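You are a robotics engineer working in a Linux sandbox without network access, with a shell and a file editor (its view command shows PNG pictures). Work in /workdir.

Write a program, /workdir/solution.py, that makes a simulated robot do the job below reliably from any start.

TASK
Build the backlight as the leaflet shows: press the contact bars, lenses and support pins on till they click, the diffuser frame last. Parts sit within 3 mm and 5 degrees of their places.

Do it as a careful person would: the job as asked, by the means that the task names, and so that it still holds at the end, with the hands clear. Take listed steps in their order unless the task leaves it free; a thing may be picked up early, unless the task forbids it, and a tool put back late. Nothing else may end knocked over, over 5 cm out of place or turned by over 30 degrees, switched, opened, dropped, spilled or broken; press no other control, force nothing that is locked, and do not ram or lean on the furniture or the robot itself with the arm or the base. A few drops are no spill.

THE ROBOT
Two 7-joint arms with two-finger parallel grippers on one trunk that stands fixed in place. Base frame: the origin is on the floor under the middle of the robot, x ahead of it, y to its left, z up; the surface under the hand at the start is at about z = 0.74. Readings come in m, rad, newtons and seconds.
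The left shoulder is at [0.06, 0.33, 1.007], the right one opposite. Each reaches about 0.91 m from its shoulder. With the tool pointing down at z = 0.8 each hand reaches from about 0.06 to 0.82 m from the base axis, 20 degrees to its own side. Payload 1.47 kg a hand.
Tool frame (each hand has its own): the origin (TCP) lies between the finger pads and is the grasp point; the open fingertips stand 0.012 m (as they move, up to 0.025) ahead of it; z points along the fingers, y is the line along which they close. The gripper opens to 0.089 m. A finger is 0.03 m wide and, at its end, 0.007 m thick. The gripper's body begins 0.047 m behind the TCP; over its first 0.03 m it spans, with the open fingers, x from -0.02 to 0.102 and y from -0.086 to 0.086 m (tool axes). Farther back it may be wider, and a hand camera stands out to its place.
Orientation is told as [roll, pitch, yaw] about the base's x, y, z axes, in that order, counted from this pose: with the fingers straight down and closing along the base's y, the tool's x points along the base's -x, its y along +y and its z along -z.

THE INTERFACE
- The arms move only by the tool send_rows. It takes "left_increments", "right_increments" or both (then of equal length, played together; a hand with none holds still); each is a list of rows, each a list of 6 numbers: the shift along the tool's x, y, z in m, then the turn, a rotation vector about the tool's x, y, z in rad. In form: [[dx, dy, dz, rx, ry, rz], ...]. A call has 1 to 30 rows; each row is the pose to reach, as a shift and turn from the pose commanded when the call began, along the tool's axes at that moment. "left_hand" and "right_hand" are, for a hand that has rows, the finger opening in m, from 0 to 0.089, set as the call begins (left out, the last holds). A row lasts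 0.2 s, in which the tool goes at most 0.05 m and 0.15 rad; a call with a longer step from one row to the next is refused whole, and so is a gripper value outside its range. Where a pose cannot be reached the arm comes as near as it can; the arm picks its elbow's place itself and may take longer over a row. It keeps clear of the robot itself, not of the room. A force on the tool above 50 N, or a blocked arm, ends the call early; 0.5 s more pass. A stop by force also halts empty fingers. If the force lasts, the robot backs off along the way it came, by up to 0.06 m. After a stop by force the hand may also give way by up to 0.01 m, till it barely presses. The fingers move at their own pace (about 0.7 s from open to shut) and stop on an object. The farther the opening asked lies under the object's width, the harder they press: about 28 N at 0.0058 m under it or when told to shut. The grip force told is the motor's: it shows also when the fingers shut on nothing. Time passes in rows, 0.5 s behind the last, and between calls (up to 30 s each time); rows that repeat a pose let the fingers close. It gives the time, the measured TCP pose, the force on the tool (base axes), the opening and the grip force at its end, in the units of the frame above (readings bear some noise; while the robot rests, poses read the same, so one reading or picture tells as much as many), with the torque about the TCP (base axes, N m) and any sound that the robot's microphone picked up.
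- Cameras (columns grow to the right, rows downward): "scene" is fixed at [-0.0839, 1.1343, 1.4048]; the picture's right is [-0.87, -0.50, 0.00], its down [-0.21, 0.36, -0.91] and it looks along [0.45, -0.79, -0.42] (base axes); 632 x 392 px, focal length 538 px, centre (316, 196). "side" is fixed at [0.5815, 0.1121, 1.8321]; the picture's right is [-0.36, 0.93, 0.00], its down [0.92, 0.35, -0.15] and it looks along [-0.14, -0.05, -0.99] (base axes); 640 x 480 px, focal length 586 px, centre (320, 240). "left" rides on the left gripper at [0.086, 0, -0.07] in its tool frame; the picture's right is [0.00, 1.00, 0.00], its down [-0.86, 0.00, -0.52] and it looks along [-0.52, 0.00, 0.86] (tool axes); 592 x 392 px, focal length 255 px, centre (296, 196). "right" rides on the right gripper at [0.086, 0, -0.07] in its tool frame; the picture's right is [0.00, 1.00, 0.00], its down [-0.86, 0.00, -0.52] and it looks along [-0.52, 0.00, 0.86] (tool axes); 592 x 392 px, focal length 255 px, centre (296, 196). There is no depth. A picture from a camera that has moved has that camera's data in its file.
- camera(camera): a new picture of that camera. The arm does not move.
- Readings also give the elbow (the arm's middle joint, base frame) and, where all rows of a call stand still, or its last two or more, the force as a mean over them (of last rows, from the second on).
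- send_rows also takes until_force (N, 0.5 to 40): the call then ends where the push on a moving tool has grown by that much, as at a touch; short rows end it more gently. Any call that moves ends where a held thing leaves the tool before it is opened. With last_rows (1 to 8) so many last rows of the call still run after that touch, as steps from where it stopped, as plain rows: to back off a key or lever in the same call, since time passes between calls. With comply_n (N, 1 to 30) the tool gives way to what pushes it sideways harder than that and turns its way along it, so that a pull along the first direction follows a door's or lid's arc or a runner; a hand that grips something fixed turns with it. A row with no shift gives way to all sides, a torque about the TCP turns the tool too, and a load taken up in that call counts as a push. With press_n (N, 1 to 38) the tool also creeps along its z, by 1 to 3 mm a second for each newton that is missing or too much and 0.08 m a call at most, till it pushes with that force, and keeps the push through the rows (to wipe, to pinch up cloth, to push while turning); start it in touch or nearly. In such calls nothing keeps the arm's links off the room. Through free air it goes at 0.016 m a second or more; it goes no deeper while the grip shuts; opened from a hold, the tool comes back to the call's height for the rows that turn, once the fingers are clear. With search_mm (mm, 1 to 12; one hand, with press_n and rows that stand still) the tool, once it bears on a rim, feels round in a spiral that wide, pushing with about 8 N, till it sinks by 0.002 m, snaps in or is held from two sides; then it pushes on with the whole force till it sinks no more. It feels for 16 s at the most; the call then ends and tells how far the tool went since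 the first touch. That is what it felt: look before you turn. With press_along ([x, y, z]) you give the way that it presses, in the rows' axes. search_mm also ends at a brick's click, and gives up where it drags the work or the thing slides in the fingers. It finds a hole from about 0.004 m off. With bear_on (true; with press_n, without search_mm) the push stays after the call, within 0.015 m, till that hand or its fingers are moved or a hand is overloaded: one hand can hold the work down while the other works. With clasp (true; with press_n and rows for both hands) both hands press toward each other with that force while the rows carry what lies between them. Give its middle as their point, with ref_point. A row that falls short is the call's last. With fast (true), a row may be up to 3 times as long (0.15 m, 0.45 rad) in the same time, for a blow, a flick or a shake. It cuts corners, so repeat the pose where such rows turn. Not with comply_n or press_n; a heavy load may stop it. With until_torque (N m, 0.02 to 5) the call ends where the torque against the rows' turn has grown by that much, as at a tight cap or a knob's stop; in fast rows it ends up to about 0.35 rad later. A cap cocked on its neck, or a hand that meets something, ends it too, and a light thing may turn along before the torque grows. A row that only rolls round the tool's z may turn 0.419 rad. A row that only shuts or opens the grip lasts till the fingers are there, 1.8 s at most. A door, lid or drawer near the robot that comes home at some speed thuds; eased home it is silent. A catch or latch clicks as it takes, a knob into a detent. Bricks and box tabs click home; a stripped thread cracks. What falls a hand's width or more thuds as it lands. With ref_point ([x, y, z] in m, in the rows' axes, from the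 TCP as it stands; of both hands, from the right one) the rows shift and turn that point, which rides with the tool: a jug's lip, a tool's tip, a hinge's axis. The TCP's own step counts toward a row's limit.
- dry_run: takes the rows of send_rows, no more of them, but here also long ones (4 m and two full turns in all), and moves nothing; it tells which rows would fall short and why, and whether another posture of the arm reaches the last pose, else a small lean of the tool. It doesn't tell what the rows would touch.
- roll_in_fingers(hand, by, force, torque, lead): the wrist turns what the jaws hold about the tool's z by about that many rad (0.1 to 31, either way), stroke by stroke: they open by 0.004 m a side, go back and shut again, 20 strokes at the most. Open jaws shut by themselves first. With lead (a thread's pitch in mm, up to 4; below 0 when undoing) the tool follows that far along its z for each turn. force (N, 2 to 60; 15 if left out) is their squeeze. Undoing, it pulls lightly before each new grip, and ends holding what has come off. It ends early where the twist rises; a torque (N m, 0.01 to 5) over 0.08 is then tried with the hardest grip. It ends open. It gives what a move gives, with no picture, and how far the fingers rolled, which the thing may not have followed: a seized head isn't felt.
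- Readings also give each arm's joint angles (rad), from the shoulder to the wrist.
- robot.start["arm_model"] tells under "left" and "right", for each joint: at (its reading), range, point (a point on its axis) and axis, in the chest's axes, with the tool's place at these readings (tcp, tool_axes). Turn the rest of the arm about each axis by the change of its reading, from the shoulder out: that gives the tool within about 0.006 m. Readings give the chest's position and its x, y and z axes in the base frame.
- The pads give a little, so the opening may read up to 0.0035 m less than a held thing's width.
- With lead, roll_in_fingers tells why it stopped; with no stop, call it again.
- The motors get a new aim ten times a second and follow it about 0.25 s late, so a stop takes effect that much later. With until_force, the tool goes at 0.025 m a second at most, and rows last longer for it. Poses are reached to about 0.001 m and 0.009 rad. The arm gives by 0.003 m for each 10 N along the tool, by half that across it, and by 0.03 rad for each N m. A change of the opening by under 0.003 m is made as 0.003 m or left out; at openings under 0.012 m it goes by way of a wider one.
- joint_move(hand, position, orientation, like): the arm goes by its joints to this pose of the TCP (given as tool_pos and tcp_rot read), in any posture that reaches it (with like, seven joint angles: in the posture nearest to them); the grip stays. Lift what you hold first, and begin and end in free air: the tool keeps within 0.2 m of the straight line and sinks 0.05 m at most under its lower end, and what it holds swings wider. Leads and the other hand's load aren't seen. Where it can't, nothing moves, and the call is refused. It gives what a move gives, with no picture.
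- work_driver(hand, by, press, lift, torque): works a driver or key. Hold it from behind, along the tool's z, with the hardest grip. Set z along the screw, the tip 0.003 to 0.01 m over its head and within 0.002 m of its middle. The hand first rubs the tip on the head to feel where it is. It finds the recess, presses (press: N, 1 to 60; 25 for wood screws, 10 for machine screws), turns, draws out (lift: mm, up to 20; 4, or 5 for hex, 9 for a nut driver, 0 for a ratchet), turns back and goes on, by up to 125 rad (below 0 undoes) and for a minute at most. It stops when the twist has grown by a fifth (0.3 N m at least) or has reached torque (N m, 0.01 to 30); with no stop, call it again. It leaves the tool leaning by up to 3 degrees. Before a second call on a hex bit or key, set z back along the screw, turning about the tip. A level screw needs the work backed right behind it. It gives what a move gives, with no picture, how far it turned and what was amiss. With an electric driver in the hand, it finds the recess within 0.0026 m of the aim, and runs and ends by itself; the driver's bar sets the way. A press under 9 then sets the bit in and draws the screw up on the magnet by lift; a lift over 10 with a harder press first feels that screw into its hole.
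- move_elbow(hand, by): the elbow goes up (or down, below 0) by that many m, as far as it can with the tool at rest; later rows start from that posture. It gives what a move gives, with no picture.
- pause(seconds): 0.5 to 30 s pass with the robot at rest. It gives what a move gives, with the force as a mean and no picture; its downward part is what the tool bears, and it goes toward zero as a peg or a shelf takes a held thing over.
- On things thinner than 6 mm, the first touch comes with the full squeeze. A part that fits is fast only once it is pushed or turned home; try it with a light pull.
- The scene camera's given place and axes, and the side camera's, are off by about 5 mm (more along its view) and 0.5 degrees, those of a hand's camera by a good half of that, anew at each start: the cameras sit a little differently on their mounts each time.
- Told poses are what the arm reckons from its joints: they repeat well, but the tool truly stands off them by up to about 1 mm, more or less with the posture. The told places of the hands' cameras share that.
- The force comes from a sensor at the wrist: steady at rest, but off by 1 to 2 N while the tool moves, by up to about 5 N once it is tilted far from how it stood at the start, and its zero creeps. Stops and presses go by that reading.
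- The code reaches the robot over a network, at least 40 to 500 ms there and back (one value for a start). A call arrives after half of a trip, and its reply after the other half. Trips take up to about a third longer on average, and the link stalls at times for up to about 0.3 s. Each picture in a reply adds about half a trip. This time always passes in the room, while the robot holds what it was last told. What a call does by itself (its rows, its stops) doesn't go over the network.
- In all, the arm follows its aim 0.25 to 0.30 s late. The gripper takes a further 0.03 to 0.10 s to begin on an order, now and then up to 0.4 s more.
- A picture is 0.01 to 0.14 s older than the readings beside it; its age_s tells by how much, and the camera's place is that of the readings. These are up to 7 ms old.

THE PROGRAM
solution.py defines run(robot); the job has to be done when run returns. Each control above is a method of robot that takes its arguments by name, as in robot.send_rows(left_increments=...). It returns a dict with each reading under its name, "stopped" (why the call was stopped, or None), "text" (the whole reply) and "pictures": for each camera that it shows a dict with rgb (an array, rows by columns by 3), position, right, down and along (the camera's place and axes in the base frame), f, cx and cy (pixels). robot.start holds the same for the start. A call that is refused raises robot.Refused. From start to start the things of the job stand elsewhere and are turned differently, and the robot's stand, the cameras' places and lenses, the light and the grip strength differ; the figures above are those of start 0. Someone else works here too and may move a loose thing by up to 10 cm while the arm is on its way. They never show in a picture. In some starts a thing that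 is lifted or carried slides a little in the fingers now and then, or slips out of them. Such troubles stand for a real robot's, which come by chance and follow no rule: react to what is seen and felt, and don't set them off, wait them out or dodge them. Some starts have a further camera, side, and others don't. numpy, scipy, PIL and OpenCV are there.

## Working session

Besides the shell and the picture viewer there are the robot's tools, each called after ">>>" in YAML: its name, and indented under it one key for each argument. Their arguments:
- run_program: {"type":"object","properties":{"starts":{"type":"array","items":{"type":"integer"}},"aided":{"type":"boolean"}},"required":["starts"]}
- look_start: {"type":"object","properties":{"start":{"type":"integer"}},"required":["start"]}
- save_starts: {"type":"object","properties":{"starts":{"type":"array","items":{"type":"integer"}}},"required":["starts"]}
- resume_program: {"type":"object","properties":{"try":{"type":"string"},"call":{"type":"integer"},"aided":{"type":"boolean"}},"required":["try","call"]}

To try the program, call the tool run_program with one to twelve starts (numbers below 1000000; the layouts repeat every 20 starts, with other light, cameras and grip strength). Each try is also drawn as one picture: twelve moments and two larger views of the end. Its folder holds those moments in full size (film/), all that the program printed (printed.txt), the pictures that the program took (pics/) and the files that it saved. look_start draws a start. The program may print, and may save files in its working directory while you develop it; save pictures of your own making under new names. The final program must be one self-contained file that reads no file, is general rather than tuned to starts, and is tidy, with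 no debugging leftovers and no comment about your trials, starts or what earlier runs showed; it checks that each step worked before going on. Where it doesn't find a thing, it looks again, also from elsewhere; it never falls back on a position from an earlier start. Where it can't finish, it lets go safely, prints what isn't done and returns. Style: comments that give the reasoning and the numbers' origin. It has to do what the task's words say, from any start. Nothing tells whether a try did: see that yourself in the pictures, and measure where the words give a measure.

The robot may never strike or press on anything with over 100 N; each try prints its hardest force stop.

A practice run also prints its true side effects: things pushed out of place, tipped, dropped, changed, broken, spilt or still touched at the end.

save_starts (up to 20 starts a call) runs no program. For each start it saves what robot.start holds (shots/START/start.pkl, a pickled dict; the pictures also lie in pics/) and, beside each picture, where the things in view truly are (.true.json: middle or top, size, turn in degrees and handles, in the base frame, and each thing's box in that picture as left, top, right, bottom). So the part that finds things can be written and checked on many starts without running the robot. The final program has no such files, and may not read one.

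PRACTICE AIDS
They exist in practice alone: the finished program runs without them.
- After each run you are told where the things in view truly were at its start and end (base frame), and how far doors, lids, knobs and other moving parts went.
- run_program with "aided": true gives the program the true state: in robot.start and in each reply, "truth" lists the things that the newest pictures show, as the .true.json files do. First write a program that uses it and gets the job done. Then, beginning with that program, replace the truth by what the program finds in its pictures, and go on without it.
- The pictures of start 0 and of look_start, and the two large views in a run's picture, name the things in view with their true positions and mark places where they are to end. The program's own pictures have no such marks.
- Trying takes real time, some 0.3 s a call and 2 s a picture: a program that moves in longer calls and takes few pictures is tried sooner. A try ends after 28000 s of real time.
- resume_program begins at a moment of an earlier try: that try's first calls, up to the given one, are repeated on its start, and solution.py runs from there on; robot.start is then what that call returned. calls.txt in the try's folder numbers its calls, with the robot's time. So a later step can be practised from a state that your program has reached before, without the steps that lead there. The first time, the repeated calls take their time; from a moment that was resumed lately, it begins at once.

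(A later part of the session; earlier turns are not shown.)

View /workdir/pics/m.png

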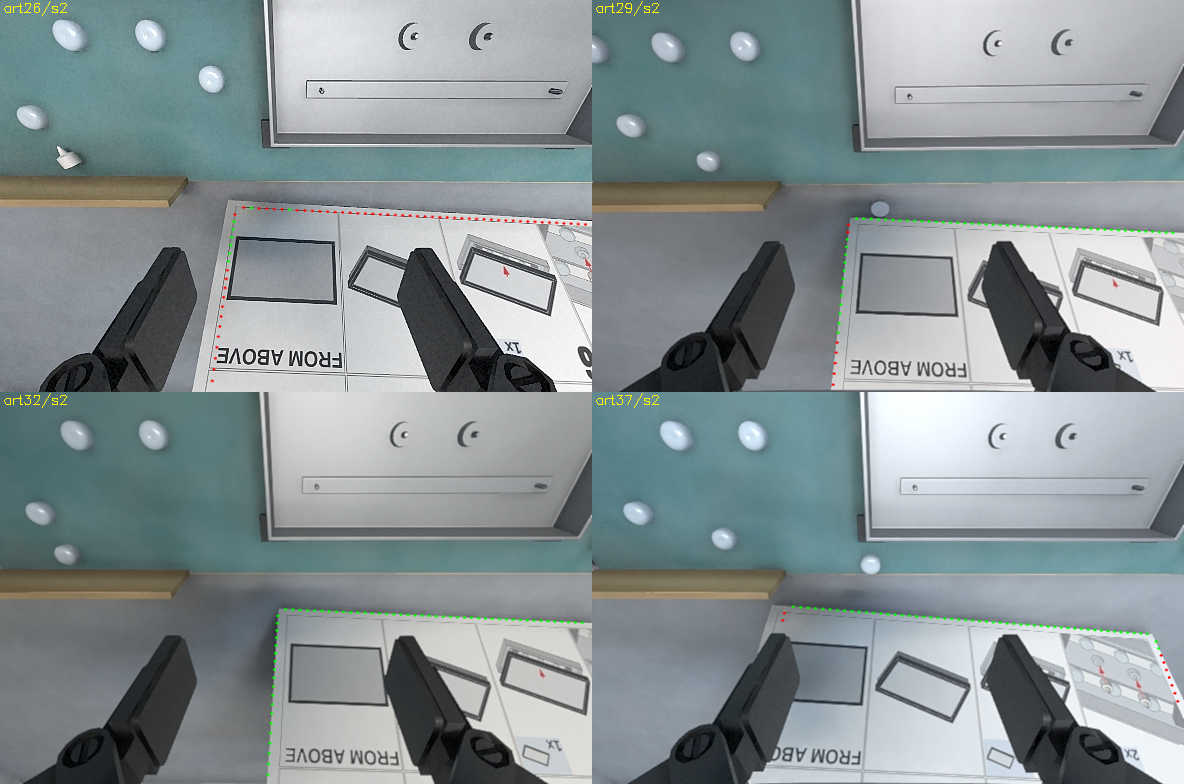

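```bash
cd /workdir; ls; ls parts dev runs; wc -l parts/*
```

```text
dev
lst.py
parts
pics
runs
shots
solution.py
start0
dev:
base.py
cal1.py
cal3.npy
crops.py
lab.py
meas.py
mont.py
mount.py
mount26.npy
mount29.npy
mount3.npy
mount32.npy
mount37.npy
off.py
pan26.npy
pan29.npy
pan32.npy
pan37.npy
t1.py
t2.py
t3.py
v1.py
zoom.py

parts:
00_head.py
10_geometry.py
20_shapes.py
30_vision.py
40_scene.py

runs:
002_start3
003_start3
004_start3
005_start3
006_start26
006_start29
006_start32
006_start37
007_start3
008_start29
009_start29
010_start29
   14 parts/00_head.py
  104 parts/10_geometry.py
  172 parts/20_shapes.py
  206 parts/30_vision.py
  254 parts/40_scene.py
  750 total
```

```bash
cd /workdir; cat parts/00_head.py parts/10_geometry.py parts/20_shapes.py
```

```text
"""Builds the backlight of the leaflet: LED strips, contact bars, lenses, pins, frame.

Every place comes from the hand cameras: a model of a thing's edges is fitted to the pictures.
The pan and the strips first serve as a target to calibrate those cameras. For each seat the
program then finds a loose part, looks at it closely, plans a grip that clears everything
near, measures how the part sits in the fingers, lowers it by touch and presses till it
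clicks. A part that lies on its side or back is first stood up on a free patch of the board.

Lengths are metres, but the sizes in the shapes are millimetres. These sizes were measured on
the parts in calibrated pictures; those of the hand are from the robot's description.
"""
import cv2
import numpy as np
from scipy.spatial.transform import Rotation


# ---------------------------------------------------------------- geometry

MM = 0.001
UP = np.array([0.0, 0.0, 1.0])


def turn(vector):
    """Rotation matrix of a rotation vector."""
    return Rotation.from_rotvec(np.asarray(vector, float)).as_matrix()


def pose(place=(0, 0, 0), axes=np.eye(3)):
    """4 x 4 matrix of a frame that stands at `place` with these axes."""
    frame = np.eye(4)
    frame[:3, :3], frame[:3, 3] = axes, place
    return frame


def carry(frame, points):
    """Points given in `frame`, in the frame's parent."""
    return np.asarray(points) @ frame[:3, :3].T + frame[:3, 3]


def inverse(frame):
    return pose(-frame[:3, :3].T @ frame[:3, 3], frame[:3, :3].T)


def shifted(frame, shift):
    return pose(frame[:3, 3] + shift, frame[:3, :3])


def twisted(frame, twist):
    """The frame shifted by twist[:3] and turned about its own origin by twist[3:]."""
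    return pose(frame[:3, 3] + twist[:3], turn(twist[3:]) @ frame[:3, :3])


def unit(vectors):
    vectors = np.asarray(vectors, float)
    return vectors / np.maximum(np.linalg.norm(vectors, axis=-1, keepdims=True), 1e-12)


def angle_between(a, b):
    return float(np.arccos(np.clip(unit(a) @ unit(b), -1, 1)))


def swing(start, end):
    """Rotation vector of the shortest turn that takes one direction to another."""
    axis = np.cross(start, end)
    if np.linalg.norm(axis) < 1e-9:
        axis = np.cross(start, [0.6, 0.8, 0.0])
    return unit(axis) * angle_between(start, end)


def heading(vector):
    return float(np.arctan2(vector[1], vector[0]))


def distance(a, b):
    """Distance between the origins of two frames."""
    return float(np.linalg.norm(a[:3, 3] - b[:3, 3]))


def grid(*ranges):
    """All combinations of the given coordinates, one a row."""
    return np.stack(np.meshgrid(*ranges, indexing="ij"), -1).reshape(-1, len(ranges))


class Boxes:
    """Oriented boxes: what hides things from a camera and what a hand must miss."""

    def __init__(self, groups):
        """groups: pairs of a frame and its boxes, each box [low corner, high corner]."""
        groups = [(frame, boxes) for frame, boxes in groups if len(boxes)]
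        self.axes = np.concatenate([np.tile(f[:3, :3], (len(b), 1, 1)) for f, b in groups])
        self.middles = np.concatenate([carry(f, b.mean(1)) for f, b in groups])
        self.halves = np.concatenate([(b[:, 1] - b[:, 0]) / 2 for _, b in groups])

    def _local(self, points, which=slice(None)):
        return (points[None] - self.middles[which, None]) @ self.axes[which]

    def _gaps(self, points, which=slice(None)):
        beyond = np.abs(self._local(points, which)) - self.halves[which, None]
        return np.linalg.norm(np.maximum(beyond, 0), axis=2) + np.minimum(beyond.max(2), 0)

    def gap(self, points, enough=0.02):
        """Least distance from the points to a box (below 0 inside one), `enough` at most."""
        middle = (points.min(0) + points.max(0)) / 2
        radius = np.linalg.norm(points.max(0) - middle)
        near = self._gaps(middle[None])[:, 0] < radius + enough
        return min(enough, float(self._gaps(points, near).min())) if near.any() else enough

    def hide(self, eye, points):
        """For each point: does a box stand between it and the eye?"""
        # The last 1.5 mm of a ray don't count, or a thing would hide its own edges.
        ends = points + 1.5 * MM * unit(eye - points)
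        start = self._local(eye[None])
        run = self._local(ends) - start
        run[np.abs(run) < 1e-9] = 1e-9
        low = (-self.halves[:, None] - start) / run
        high = (self.halves[:, None] - start) / run
        enter, leave = np.minimum(low, high).max(2), np.maximum(low, high).min(2)
        return ((enter < leave) & (enter < 1) & (leave > 0)).any(0)


# ---------------------------------------------------------------- shapes

# How an edge looks: its inner side is brighter or darker, it is a thin dark line, or it is
# any change of colour (a part between the fingers is in their shadow).
BRIGHT, DARK, LINE, ANY = 1, -1, 2, 0


def box(xs, ys, zs):
    return np.array([sorted(xs), sorted(ys), sorted(zs)], float).T * MM


def block(half_x, half_y, low, high, x=0, y=0):
    return box((x - half_x, x + half_x), (y - half_y, y + half_y), (low, high))


def walls(half_x, half_y, thick, low, high):
    """The four sides of an open box."""
    return ([box((s * half_x, s * (half_x - thick)), (-half_y, half_y), (low, high)) for s in (1, -1)]
            + [box((-half_x, half_x), (s * half_y, s * (half_y - thick)), (low, high)) for s in (1, -1)])


def edge_rows(points, tangents, look, facing):
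    """Edge samples: point, tangent (inner side on its left), the direction that the camera has
    to be in for the edge to show (zero: any) and its look."""
    return np.column_stack([points * MM, tangents, facing, np.full(len(points), look)])


def wall_facing(tangents, side):
    """side 1: the edge shows with the wall outside it; -1: with the wall inside it; 0: always."""
    return side * np.cross(tangents, UP) - 0.1 * abs(side) * UP


def rectangle(half_x, half_y, z, look, side=0, x=0, y=0, pitch=5):
    corners = np.array([[1, -1], [1, 1], [-1, 1], [-1, -1], [1, -1]]) * [half_x, half_y] + [x, y]
    rows = []
    for a, b in zip(corners, corners[1:]):
        count = max(2, int(np.linalg.norm(b - a) / pitch))
        share = (np.arange(count)[:, None] + 1) / (count + 1)
        tangents = np.tile(np.r_[unit(b - a), 0], (count, 1))
        points = np.column_stack([a + share * (b - a), np.full(count, z)])
        rows.append(edge_rows(points, tangents, look, wall_facing(tangents, side)))
    return np.vstack(rows)


def spokes(count):
    angles = (np.arange(count) + 0.5) * 2 * np.pi / count
    return np.column_stack([np.cos(angles), np.sin(angles), np.zeros(count)])


def circle(radius, z, look, side=0, x=0, y=0, count=24):
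    tangents = np.cross(UP, spokes(count))
    return edge_rows(radius * spokes(count) + [x, y, z], tangents, look, wall_facing(tangents, side))


def revolved(*profile):
    """Corner points of a convex round body from its (radius, height) profile."""
    return np.vstack([radius * spokes(32) + [0, 0, z] for radius, z in profile]) * MM


def corners_of(one_box):
    return grid(*one_box.T)


class Shape:
    """boxes bound it; edges are its fixed edges; hulls are convex pieces whose outline depends
    on the view. A loose part is gripped across its x axis: there it is `width` thick and has a
    straight wall between the heights `wall`."""

    def __init__(self, name, boxes, edges=(), hulls=(), look=ANY, width=0, wall=(0, 0), round_part=False):
        self.name, self.boxes, self.hulls, self.look = name, np.array(boxes), hulls, look
        self.edges = np.vstack(edges) if len(edges) else np.zeros((0, 10))
        self.width, self.wall, self.round = width * MM, np.array(wall) * MM, round_part
        self.corners = np.vstack(hulls if round_part else [corners_of(one) for one in self.boxes])


# The pan's frame: origin under its middle on the board, x away from the robot, y along it.
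RIB_X, POST_Y, LED_PITCH, STUD_Y, RIB_TOP, STRIP_TOP = 33, 83, 48, 24, 10, 12
RAIL_Y, RAIL_XS, RAIL_TOP = 66.5, (-185, -100), 9
BOARD_XS, BOARD_YS, TABLE_TOP = (-205, 115), (-380, 420), -10
SIDES = (1, -1)

PAN = Shape(
    "pan",
    boxes=walls(70, 120, 2.5, 0, 28) + [block(70, 120, 0, 3)]
    + [block(6, 93, 0, RIB_TOP, x=s * RIB_X) for s in SIDES]
    + [block(7.5, 7.5, 0, RIB_TOP, y=s * STUD_Y) for s in SIDES]
    + [block(2, 2, 0, 15, y=s * STUD_Y) for s in SIDES]
    + [block(1.7, 1.7, 0, 23, s * RIB_X, t * POST_Y) for s in SIDES for t in SIDES],
    edges=[rectangle(70, 120, 28, BRIGHT), rectangle(67.5, 117.5, 28, DARK, side=-1)]
    + [rectangle(6, 93, RIB_TOP, BRIGHT, side=1, x=s * RIB_X) for s in SIDES]
    + [circle(7.5, RIB_TOP, BRIGHT, side=1, y=s * STUD_Y) for s in SIDES])

# What is fixed round the pan, in its frame: table, board, the board's two back walls, the
# brackets of the pan's nest and the rails that the strips come on.
BENCH = Shape(
    "bench",
    boxes=[block(900, 900, -60, TABLE_TOP), box(BOARD_XS, BOARD_YS, (TABLE_TOP, 0)),
           box((107, 115), (-380, -200), (TABLE_TOP, 42)), box((107, 115), (240, 420), (TABLE_TOP, 42))]
    + [box((s * 70, s * 78), (t * 106, t * 128), (0, 8)) for s in SIDES for t in SIDES]
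    + [box((s * 56, s * 78), (t * 120, t * 128), (0, 8)) for s in SIDES for t in SIDES]
    + [box(RAIL_XS, (s * RAIL_Y - 3, s * RAIL_Y + 3), (0, RAIL_TOP)) for s in SIDES])

# The leaflet's frame: origin in the middle of its lower edge, z out of the page, x up the page.
LEAFLET = Shape("leaflet", boxes=[box((0, 330), (-210, 210), (-200, 0))],
                edges=[rectangle(165, 210, 0, BRIGHT, x=165, pitch=8)])
LEAFLET_SLOPE = np.radians(54)

# A loose part's frame: origin in the middle of its underside, z up when it stands upright.
STRIP = Shape(
    "LED strip", width=18, wall=(0, 2), boxes=[block(9, 95, 0, 2)],
    edges=[rectangle(9, 95, 2, BRIGHT)]
    + [circle(8.15, 2, LINE, y=k * LED_PITCH)[np.abs(spokes(24)[:, 0]) < 0.8] for k in (-1, 0, 1)])
BAR = Shape("contact bar", width=16, wall=(0, 11), boxes=[block(8, 46, 0, 11)], look=DARK,
            hulls=[corners_of(block(8, 46, 0, 11))], edges=[rectangle(2.2, 22.2, 11, BRIGHT, pitch=3)])
LENS = Shape("lens", width=18, wall=(0, 5.6), round_part=True, boxes=[block(9, 9, 0, 9)],
             hulls=[revolved((9, 0), (9, 5.6), (8, 7.5), (6.4, 8.6), (4, 9))])
PIN = Shape("support pin", width=14, wall=(0, 9), round_part=True,
            boxes=[block(7, 7, 0, 9), block(3, 3, 9, 17.6)],
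            hulls=[revolved((7, 0), (7, 9)), revolved((3.5, 9), (0.7, 17.6))])
FRAME = Shape(
    "diffuser frame", width=8, wall=(11, 22), boxes=walls(74, 124, 7.6, 0, 22) + [block(66, 116, 8, 10.5)],
    edges=[rectangle(74, 124, 22, DARK, side=-1), rectangle(74, 124, 0, DARK, side=1),
           rectangle(66.4, 116.4, 22, BRIGHT, side=1), rectangle(66.4, 116.4, 10.5, BRIGHT, side=-1)])

# Rims that part a flat face (its edge rows and normal) from the wall beside it. The pin's show
# as creases. A lens that shows its underside shows little else: its wall is as grey as the table.
PIN_RIMS = [(circle(7, 9, ANY, side=1, count=32), UP), (circle(7, 0, ANY, side=1, count=32), -UP)]
LENS_UNDERSIDE = circle(9, 0, BRIGHT, count=40) * [1, 1, 1, -1, -1, -1, 1, 1, 1, 1]


class Thing:
    """A shape at a pose."""

    def __init__(self, shape, frame):
        self.shape, self.frame = shape, frame

    @property
    def middle(self):
        """Middle of its main body (for a pin, without the spike)."""
        return carry(self.frame, self.shape.boxes[0].mean(0) * UP)

    @property
    def bottom(self):
        return float(carry(self.frame, self.shape.corners)[:, 2].min())

    @property
    def tilt(self):
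        return angle_between(self.frame[:3, 2], UP)

    @property
    def solid(self):
        return self.frame, self.shape.boxes


def fingertip(opening):
    """How far the fingertips stand ahead of the TCP: they swing on 55 mm links, from 12 mm
    when open to 25.2 mm at an opening of 18.4 mm."""
    return (25.2 - 55 + np.sqrt(55 ** 2 - (opening / MM / 2 - 9.2) ** 2)) * MM


def hand_boxes(opening, grow=0):
    """The hand in its tool frame: two steps of each finger first, then knuckles, links, body,
    camera and wrist. `grow` widens the fingers outward, in mm."""
    half, tip = opening / MM / 2, fingertip(opening) / MM
    steps = [(15, 7, tip - 17.5, tip + grow), (15, 11.5, tip - 40, tip - 17.5 + grow),
             (17, 18, tip - 55, tip - 40 + grow), (19, 38, -47, tip - 55 + grow)]
    fingers = [box((-wide - grow, wide + grow), (s * half, s * (half + thick + grow)), (back, front))
               for wide, thick, back, front in steps for s in SIDES]
    return np.array(fingers + [box((-20, 20), (-60, 60), (-77, -47)), box((20, 102), (-25, 25), (-95, -47)),
                               box((-42, 42), (-52, 52), (-150, -77)), block(45, 45, -290, -150)])
```

```bash
cd /workdir; cat parts/30_vision.py
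```

```text
# ---------------------------------------------------------------- pictures and edge fits

# Slope of brightness (its share a pixel) from which on an edge counts as clear; the cameras'
# grain makes about a fifth of this.
CLEAR_EDGE = 0.08


def lookup(image, pixels):
    """Values of the image at pixel positions of shape (rows, columns, 2)."""
    pixels = pixels.astype(np.float32)
    return cv2.remap(image, pixels[..., 0], pixels[..., 1], cv2.INTER_LINEAR, borderMode=cv2.BORDER_REPLICATE)


class View:
    """A hand camera's picture, with the camera's pose and the hand as it stood."""

    def __init__(self, picture, mount, tool, opening):
        self.rgb = np.asarray(picture["rgb"], np.float32)
        u, _, vt = np.linalg.svd(np.column_stack([picture["right"], picture["down"], picture["along"]]))
        self.told = pose(picture["position"], u @ vt)
        self.camera = self.told @ mount
        self.focal, self.centre = picture["f"], np.array([picture["cx"], picture["cy"]]) - 0.5
        self.tool, self.hand = tool, (tool, hand_boxes(opening, grow=1.5)[:8])
        smooth = cv2.GaussianBlur(self.rgb, (0, 0), 0.6)
        self.slopes = [cv2.Sobel(smooth, -1, dx, 1 - dx, ksize=1) / 2 for dx in (1, 0)]
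        self.grey_slopes = np.dstack([slope.mean(2) for slope in self.slopes])
        self.level = cv2.GaussianBlur(self.rgb.mean(2), (0, 0), 2) + 10

    @property
    def eye(self):
        return self.camera[:3, 3]

    def local(self, points):
        return (points - self.eye) @ self.camera[:3, :3]

    def project(self, points):
        local = self.local(points)
        return self.focal * local[..., :2] / np.maximum(local[..., 2:], 1e-3) + self.centre

    def sees(self, points, cover=()):
        """Which points are in the picture, hidden neither by the hand nor by `cover`."""
        inside = (np.abs(self.project(points) - self.centre) < self.centre - 4).all(1)
        if inside.any():
            inside[inside] = ~Boxes([self.hand, *cover]).hide(self.eye, points[inside])
        return inside

    def colours(self, points):
        return lookup(self.rgb, self.project(points)[None])[0]

    def outline(self, thing):
        """Edge rows, in the thing's frame, of the outline of its convex pieces."""
        toward = unit(self.eye - thing.frame[:3, 3]) @ thing.frame[:3, :3]
        if thing.shape is LENS and toward[2] < -0.45:
            return [LENS_UNDERSIDE]
        rings = []
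        for hull in thing.shape.hulls:
            pixels = self.project(carry(thing.frame, hull)).astype(np.float32)
            order = cv2.convexHull(pixels, clockwise=True, returnPoints=False).ravel()
            order = np.r_[order, order[0]]
            rings.append((hull[order], pixels[order]))
        rows = [rim for rim, face in PIN_RIMS if thing.shape is PIN and toward @ face > 0.25]
        for points, pixels in rings:
            run = np.r_[0, np.cumsum(np.linalg.norm(np.diff(pixels, axis=0), axis=1))]
            at = np.linspace(0, run[-1], int(np.clip(run[-1] / 2, 8, 120)), endpoint=False)
            k = np.searchsorted(run, at, side="right") - 1
            share = ((at - run[k]) / (run[k + 1] - run[k]))[:, None]
            samples = points[k] + share * (points[k + 1] - points[k])
            ring = edge_rows(samples / MM, unit(points[k + 1] - points[k]), thing.shape.look, 0 * samples)
            for _, other in rings:
                if other is not pixels:
                    spots = self.project(carry(thing.frame, ring[:, :3]))
                    ring = ring[[cv2.pointPolygonTest(other, tuple(spot), True) < -0.3 for spot in spots]]
            rows.append(ring)
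        return rows

    def edges(self, thing, cover=(), shaded=False):
        """The thing's edge samples that should show: points, inward picture normals, looks."""
        rows = np.vstack([thing.shape.edges, *self.outline(thing)])
        axes = thing.frame[:3, :3]
        points = carry(thing.frame, rows[:, :3])
        shows = np.sum((rows[:, 6:9] @ axes.T) * (self.eye - points), 1) >= 0
        shows &= self.sees(points, cover if thing.shape.hulls else [*cover, thing.solid])
        rows, points = rows[shows], points[shows]
        along = unit(self.project(points + 1e-4 * rows[:, 3:6] @ axes.T) - self.project(points))
        return points, along[:, ::-1] * [1, -1], np.full(len(rows), ANY) if shaded else rows[:, 9]

    def response(self, pixels, normals, looks):
        """How strongly each sample's edge shows at its row of pixel positions, in grey a pixel."""
        normals = normals[:, None].astype(np.float32)

        def across(where, rows):
            return np.sum(lookup(self.grey_slopes, where) * normals[rows], -1)

        strength = np.zeros(pixels.shape[:2], np.float32)
        step, line, either = np.abs(looks) == 1, looks == LINE, looks == ANY
        if step.any():
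            strength[step] = looks[step, None] * across(pixels[step], step)
        if line.any():
            strength[line] = (across(pixels[line] + 0.9 * normals[line], line)
                              - across(pixels[line] - 0.9 * normals[line], line)) / 2
        if either.any():
            slope = sum(lookup(self.slopes[k], pixels[either]) * normals[either][..., k:k + 1] for k in (0, 1))
            strength[either] = np.sqrt(np.mean(slope ** 2, -1))
        return strength

    def match(self, points, normals, looks, reach):
        """For each sample: how far (px) along its normal the edge lies, and how clear it is."""
        offsets = np.arange(-reach - 0.5, reach + 0.6, 0.5)
        pixels = self.project(points)[:, None]
        profile = self.response(pixels + offsets[:, None] * normals[:, None], normals, looks)
        profile /= lookup(self.level, pixels)
        before, peak, after = profile[:, :-2], profile[:, 1:-1], profile[:, 2:]
        # Of two edges in reach the nearer one wins, unless it is much weaker.
        worth = np.sqrt(np.maximum(peak, 0)) * np.exp(-0.5 * (offsets[1:-1] / reach) ** 2)
        worth[(peak < before) | (peak < after)] = 0
        best = np.arange(len(points)), worth.argmax(1)
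        bend = np.minimum(before[best] - 2 * peak[best] + after[best], -1e-9)
        fine = np.clip(0.25 * (before[best] - after[best]) / bend, -0.25, 0.25)
        return offsets[1:-1][best[1]] + fine, np.tanh(peak[best] / CLEAR_EDGE) * (worth[best] > 0)


def support(thing, views, cover=(), shaded=False):
    """The share of the thing's edges that the pictures bear out to within about 0.7 px."""
    found = [np.zeros(0)]
    for view in views:
        points, normals, looks = view.edges(thing, cover, shaded)
        if len(points):
            offset, clear = view.match(points, normals, looks, 2)
            found.append(clear * np.exp(-0.5 * (offset / 0.7) ** 2))
    found = np.concatenate(found)
    # A few samples fit anything, so they count as if there were 25 at least.
    return float(found.sum() / max(len(found), 25))


def slide(thing, views, shifts, cover=(), shaded=False):
    """How well the thing's edges lie on the pictures' for each of the given shifts."""
    total, count = np.zeros(len(shifts)), 0
    for view in views:
        points, normals, looks = view.edges(thing, cover, shaded)
        if len(points):
            every = slice(None, None, 1 + len(points) // 150)
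            pixels = view.project(points[every, None] + shifts)
            strength = view.response(pixels, normals[every], looks[every]) / lookup(view.level, pixels)
            total += np.tanh(np.maximum(strength, 0) / (2 * CLEAR_EDGE)).sum(0)
            count += len(pixels)
    return total / max(count, 25)


def freedom(x=0, y=0, z=0, roll=0, pitch=0, yaw=0, axes=np.eye(3)):
    """The ways that a fit may move a thing, as twists of the size that is to be expected:
    shifts (mm) along and turns (degrees) about the given axes."""
    sizes = np.r_[np.array([x, y, z]) * MM, np.radians([roll, pitch, yaw])]
    return (np.kron(np.eye(2), axes.T) * sizes[:, None])[sizes > 0]


def fit(loose, views, cover=(), shaded=False, mount_freedom=np.zeros((0, 6)), reaches=(4, 3, 2, 2)):
    """Moves things (pairs of a thing and its freedom) till their edges lie on the pictures'.
    With mount_freedom the camera's mount, shared by the views, is fitted too."""
    ways = [way for _, way in loose] + [mount_freedom]
    ends = np.cumsum([0] + [len(way) for way in ways])
    spans = [slice(a, b) for a, b in zip(ends, ends[1:])]
    frames, cameras = [thing.frame for thing, _ in loose], [view.camera for view in views]
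    amounts = np.zeros(ends[-1])
    for reach in reaches:
        rows, misses, weights = [], [], []
        for view in views:
            for (thing, way), span in zip(loose, spans):
                points, normals, looks = view.edges(thing, cover, shaded)
                if not len(points):
                    continue
                miss, clear = view.match(points, normals, looks, reach)
                # Change of the picture position along the normal for a shift of the point.
                local = view.local(points)
                slope = np.column_stack([normals, -np.sum(normals * local[:, :2], 1) / local[:, 2]])
                slope *= view.focal / local[:, 2:]
                world = slope @ view.camera[:3, :3].T
                row = np.zeros((len(points), len(amounts)))
                row[:, span] = np.hstack([world, np.cross(points - thing.frame[:3, 3], world)]) @ way.T
                row[:, spans[-1]] = -np.hstack([slope, np.cross(local, slope)]) @ mount_freedom.T
                rows.append(row), misses.append(miss), weights.append(clear)
        if not rows:
            return
        rows, misses, weights = np.vstack(rows), np.concatenate(misses), np.concatenate(weights)
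        step = np.zeros(len(amounts))
        for _ in range(4):
            # Cauchy weights drop samples that caught some other edge; neighbouring samples
            # err alike, so each counts as if it were 1 px unsure.
            weight = weights / (1 + ((misses - rows @ step) / (0.25 * reach)) ** 2)
            step = np.linalg.solve(rows.T @ (rows * weight[:, None]) + np.eye(len(step)),
                                   rows.T @ (weight * misses) - amounts)
        amounts += step
        for (thing, way), span, frame in zip(loose, spans, frames):
            thing.frame = twisted(frame, amounts[span] @ way)
        for view, camera in zip(views, cameras):
            view.camera = camera @ twisted(np.eye(4), amounts[spans[-1]] @ mount_freedom)


def settle(thing, views, span, way, cover=(), shaded=False):
    """Looks for the thing within `span` of its pose, fits it there and gives the support."""
    steps = np.linspace(-span, span, 2 * int(np.clip(span / MM, 3, 15)) + 1)
    shifts = grid(steps, steps, [0])
    thing.frame = shifted(thing.frame, shifts[slide(thing, views, shifts, cover, shaded).argmax()])
    fit([(thing, way)], views, cover, shaded)
    return support(thing, views, cover, shaded)
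```

```bash
cd /workdir; cat parts/40_scene.py
```

```text
# ---------------------------------------------------------------- the scene

# The table is at about 0.74 m and the board is 10 mm thick; the fit of the pan corrects this.
BOARD_HEIGHT = 0.75
# Where a part may be, in the pan's frame (mm): the board and a hand's width round it.
SEARCH_XS, SEARCH_YS = (-290, 250), (-500, 520)
# Least support for a fit to count. True things get 0.6 to 0.95, chance fits stay under 0.45.
FOUND = 0.5

# First guesses come from nested rectangles (half width, half length in mm, weight of the band)
# laid over a top view of the brightness, or for the pan of how little green there is.
PATTERNS = {PAN: [(66, 116, 1), (76, 126, 0), (90, 140, -1)],
            STRIP: [(8, 94, 1), (10, 96, 0), (16, 102, -1)],
            BAR: [(2, 22, 0.4), (8, 46, -1), (12, 50, 0), (18, 56, 0.6)],
            FRAME: [(58, 108, 1), (66, 116, 0), (74, 124, -1)]}


def top_view(view, xs, ys, z, cover=()):
    """The picture laid on the plane at height z (rows along x), and where it shows that plane."""
    points = grid(xs, ys, [z])
    shape = len(xs), len(ys)
    steep = unit(view.eye - points)[:, 2] > 0.45
    steep[steep] = view.sees(points[steep], cover)
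    return lookup(view.rgb, view.project(points).reshape(*shape, 2)), steep.reshape(shape)


def greenness(rgb):
    """About 0.3 on the board, in its shadows too, and about 0 on everything else."""
    return (rgb[..., 1] - rgb[..., 0]) / (rgb[..., 1] + rgb[..., 0] + 10)


def peaks(score, count, apart):
    """The highest local maxima of a map, as (row, column)."""
    tops = np.argwhere((score >= cv2.dilate(score, np.ones((apart, apart)))) & (score > 0))
    return tops[np.argsort(-score[tuple(tops.T)])[:count]]


def guesses(view, shape, z, count):
    """Likely poses for a pan, strip, bar or frame that lies level with its underside at z."""
    pitch = 4 * MM if shape in (PAN, FRAME) else 2 * MM
    xs, ys = (np.arange(-0.45, 0.45, pitch) + view.eye[k] for k in (0, 1))
    rgb, valid = top_view(view, xs, ys, z + 0.7 * shape.corners[:, 2].max())
    if not valid.any():
        return []
    layer = -np.clip(greenness(rgb), 0, 0.15) if shape is PAN else np.log(rgb.mean(2) + 10)
    layer = np.where(valid, layer, np.median(layer[valid])).astype(np.float32)
    reach = int(np.hypot(*PATTERNS[shape][-1][:2]) * MM / pitch) + 1
    steps = np.arange(-reach, reach + 1) * pitch
    yaws = np.radians(np.arange(-90, 90, 3 if shape is STRIP else 6))
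    scores = []
    for yaw in yaws:
        local = np.abs(grid(steps, steps) @ turn(yaw * UP)[:2, :2]).reshape(len(steps), -1, 2)
        kernel, inner = np.zeros(local.shape[:2], np.float32), False
        for half_x, half_y, weight in PATTERNS[shape]:
            inside = (local[..., 0] <= half_x * MM) & (local[..., 1] <= half_y * MM)
            band = inside & np.logical_not(inner)
            kernel[band], inner = weight / max(band.sum(), 1), inside
        scores.append(cv2.filter2D(layer, -1, kernel))
    scores = np.array(scores)
    return [pose((xs[i], ys[j], z), turn(yaws[scores[:, i, j].argmax()] * UP))
            for i, j in peaks(scores.max(0) * valid, count, 15)]


def postures(thorough):
    """The ways that a small part can lie: shape, tilt (degrees), heading of its axis and how
    much less likely that is. Other tilts than these first ones need something to lean on."""
    ways = [(LENS, 0, 0, 0), (LENS, 180, 0, 0), (PIN, 0, 0, 0)]
    ways += [(PIN, 90, k, 0) for k in range(0, 360, 15 if thorough else 45)]
    if thorough:
        ways += [(LENS, tilt, k, 0.06) for tilt in (28, 56, 90, 122, 150) for k in range(0, 360, 20)]
        ways += [(PIN, tilt, k, 0.08) for tilt in (50, 126) for k in range(0, 360, 30)]
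    else:
        ways += [(LENS, 70, k, 0.06) for k in range(0, 360, 60)]
    return ways


def resting_freedom(part):
    """How a fit may move a part that lies on the bench."""
    if not part.shape.round:
        return freedom(4, 4, 2, yaw=4)
    if abs(part.frame[2, 2]) > 0.999:
        return freedom(3, 3, 0.7)
    axes = turn(heading(part.frame[:3, 2]) * UP)
    if part.shape is PIN and abs(part.frame[2, 2]) < 0.01:
        return freedom(3, 3, 0.7, yaw=10)
    return freedom(3, 3, 2, pitch=12, yaw=10, axes=axes)


class Scene:
    """What is known of the bench: the pan with what is seated in it, and the loose things."""

    def __init__(self):
        self.pan = None
        self.leaflet = None
        self.seated = []  # things in the pan's frame
        self.loose = []  # things in the base frame
        self.spots = np.zeros((0, 3))  # places, in the pan's frame, not yet looked over

    def at(self, x, y, z=0):
        """Base frame place of a point given in the pan's frame, in mm."""
        return carry(self.pan.frame, np.array([x, y, z]) * MM)

    def placed(self, part):
        """A seated part in the base frame."""
        return Thing(part.shape, self.pan.frame @ part.frame)

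    def fixed(self):
        solids = [self.pan.solid, (self.pan.frame, BENCH.boxes)]
        solids += [self.placed(part).solid for part in self.seated]
        return solids + ([self.leaflet.solid] if self.leaflet else [])

    def solids(self, but=None):
        return self.fixed() + [thing.solid for thing in self.loose if thing is not but]

    def floor(self, points):
        """Height of the highest wide, level surface under each point."""
        boxes = [BENCH.boxes[0], BENCH.boxes[1], PAN.boxes[4]]
        boxes += [np.sort(carry(part.frame, STRIP.boxes[0]), 0) for part in self.seated if part.shape is STRIP]
        boxes, local = np.array(boxes), carry(inverse(self.pan.frame), points)[:, None, :2]
        under = ((local >= boxes[:, 0, :2]) & (local <= boxes[:, 1, :2])).all(2)
        return self.pan.frame[2, 3] + np.where(under, boxes[:, 1, 2], TABLE_TOP * MM).max(1)

    def within_search(self, point):
        x, y, _ = carry(inverse(self.pan.frame), point) / MM
        return SEARCH_XS[0] < x < SEARCH_XS[1] and SEARCH_YS[0] < y < SEARCH_YS[1]

    # The pan and the leaflet

    def find_pan(self, view):
        """Looks for the pan all over the picture."""
        height = self.pan.frame[2, 3] if self.pan else BOARD_HEIGHT
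        cover = lambda pan: [(pan.frame @ part.frame, part.shape.boxes) for part in self.seated]
        pans = [Thing(PAN, frame) for frame in guesses(view, PAN, height, 4)]
        for pan in pans:
            settle(pan, [view], 0.016, freedom(5, 5, 8, yaw=4), cover(pan))
        scores = [settle(pan, [view], 0.004, freedom(5, 5, 8, yaw=4), cover(pan)) for pan in pans]
        if not pans or max(scores) < FOUND:
            return False
        self.pan = pans[int(np.argmax(scores))]
        return True

    def track_pan(self, view, cover=()):
        """Fits the pan, with the strips that are seated in it, afresh: the board is loose, and
        each arm's reckoning is off by up to 1 mm in a way that depends on its posture."""
        strips = [part for part in self.seated if part.shape is STRIP]
        edges = [np.column_stack([carry(part.frame, STRIP.edges[:, :3]), STRIP.edges[:, 3:6] @ part.frame[:3, :3].T,
                                  STRIP.edges[:, 6:]]) for part in strips]
        whole = Thing(Shape("pan", PAN.boxes, [PAN.edges, *edges]), self.pan.frame)
        cover = [*cover, *(self.placed(part).solid for part in self.seated)]
        for span in (0.003, 0.015):
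            whole.frame = self.pan.frame
            if settle(whole, [view], span, freedom(2, 2, 1.5, yaw=0.7), cover) > FOUND:
                self.pan.frame = whole.frame
                return True
        return False

    def find_leaflet(self, views):
        """The leaflet stands somewhere behind the board and leans away from the robot."""
        shifts = grid(np.arange(-60, 61, 2), np.arange(-160, 161, 5), [0]) * MM @ self.pan.frame[:3, :3].T
        cover, tries = self.fixed()[:2], []
        for yaw in np.radians(np.arange(-14, 15, 1.5)):
            axes = self.pan.frame[:3, :3] @ turn(yaw * UP) @ turn([0, -LEAFLET_SLOPE, 0])
            page = Thing(LEAFLET, pose(self.at(175, 0, TABLE_TOP), axes))
            scores = slide(page, views, shifts, cover)
            tries.append((scores.max(), Thing(LEAFLET, shifted(page.frame, shifts[scores.argmax()]))))
        page = max(tries, key=lambda entry: entry[0])[1]
        fit([(page, freedom(4, 6, 0, yaw=2))], views, cover, reaches=(6, 4, 3, 2))
        if support(page, views, cover) < 0.25:
            # Not seen: keep clear of all the places where it could stand.
            axes = self.pan.frame[:3, :3] @ turn([0, -LEAFLET_SLOPE, 0])
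            page = Thing(Shape("leaflet", [box((0, 330), (-330, 330), (-200, 0))]), pose(self.at(150, 0, TABLE_TOP), axes))
        self.leaflet = page

    # Loose parts

    def remember(self, part):
        """Adds a part, in place of any that was thought to lie there."""
        self.loose = [other for other in self.loose if other is not part and not self.same_place(part, other)]
        self.loose.append(part)

    def forget(self, part):
        self.loose = [other for other in self.loose if other is not part]

    @staticmethod
    def same_place(a, b):
        alike = a.shape is b.shape or (a.shape.round and b.shape.round)
        return alike and np.linalg.norm((a.middle - b.middle)[:2]) < (0.05 if a.shape is FRAME else 0.011)

    def find_long(self, view, shape):
        """Notes the strips, bars or frames that the picture shows."""
        cover = self.fixed()
        seated = [self.placed(part) for part in self.seated]
        height = self.pan.frame[2, 3] + (RAIL_TOP * MM if shape is STRIP else 0)
        for frame in guesses(view, shape, height, 6 if shape is BAR else 3):
            part = Thing(shape, frame)
            if not self.within_search(part.middle) or any(self.same_place(part, other) for other in seated):
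                continue
            settle(part, [view], 0.009, freedom(4, 4, 8, yaw=4), cover[:1])
            if settle(part, [view], 0.003, freedom(4, 4, 8, yaw=4), cover[:1]) > FOUND + 0.1:
                if view.sees(carry(part.frame, shape.corners)).mean() >= 0.5:
                    self.remember(part)

    def find_small(self, view):
        """Notes the lenses and pins that the picture shows: blobs of their size, lighter or less
        green than what is round them, whose outline fits."""
        pitch, height = 1.5 * MM, self.pan.frame[2, 3] + 4 * MM
        xs, ys = (np.arange(-0.3, 0.3, pitch) + view.eye[k] for k in (0, 1))
        rgb, valid = top_view(view, xs, ys, height)
        layer = cv2.GaussianBlur(np.log(rgb[..., 2] + 10) - 2 * greenness(rgb), (0, 0), 4.5 * MM / pitch)
        xx, yy, xy = (cv2.Sobel(layer, -1, a, b, ksize=3) / 4 for a, b in ((2, 0), (0, 2), (1, 1)))
        # The lesser curvature is high on a blob but not on a line or an edge.
        blob = (-(xx + yy) / 2 - np.hypot((xx - yy) / 2, xy)) * (4.5 * MM / pitch) ** 2
        cover = self.fixed() + [thing.solid for thing in self.loose if not thing.shape.round]
        solids = Boxes(cover)
        for i, j in peaks(((blob - 0.012) * valid).astype(np.float32), 60, 7):
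            place = np.array([xs[i], ys[j], height])
            for _ in range(2):
                drop = (self.floor(place[None])[0] + 6 * MM - view.eye[2]) / (place - view.eye)[2]
                place = view.eye + drop * (place - view.eye)
            known = any(part.shape.round and np.linalg.norm((part.middle - place)[:2]) < 0.008 for part in self.loose)
            if (known or not self.within_search(place) or solids.gap(place[None]) < 4 * MM
                    or not view.sees(place[None], cover)[0]):
                continue
            part, score = self.identify(place, [view], thorough=False)
            if score > FOUND:
                part.score = score
                self.remember(part)

    def identify(self, place, views, thorough=True):
        """The small part near `place` and the way it lies: each posture is slid over the
        pictures, the best few are fitted, and the one with the most support wins."""
        cover = self.fixed() + [thing.solid for thing in self.loose if not thing.shape.round]
        steps = np.arange(-8, 8.1, 1) * MM if thorough else np.arange(-6, 6.1, 1.5) * MM
        shifts = grid(steps, steps, [0])
        ground = self.floor(place[None])[0]
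        shifts[:, 2] = self.floor(place + shifts) - ground
        tries = []
        for shape, tilt, bearing, doubt in postures(thorough):
            part = Thing(shape, pose(axes=turn(np.radians(bearing) * UP) @ turn([0, np.radians(tilt), 0])))
            part.frame = shifted(part.frame, np.r_[(place - part.middle)[:2], ground - part.bottom])
            scores = slide(part, views, shifts, cover)
            part.frame = shifted(part.frame, shifts[scores.argmax()])
            tries.append((scores.max() - doubt, doubt, part))
        flat, tilted = tries[:3], sorted(tries[3:], key=lambda entry: -entry[0])
        lying = [entry for entry in tilted if not entry[1]]
        finals = []
        for _, doubt, part in flat + lying[:3 if thorough else 1] + [e for e in tilted if e[1]][:5 if thorough else 1]:
            fit([(part, resting_freedom(part))], views, cover, reaches=(2, 2, 2))
            finals.append((support(part, views, cover) - doubt, part))
        score, part = max(finals, key=lambda entry: entry[0])
        self.finals = finals
        return part, score
```

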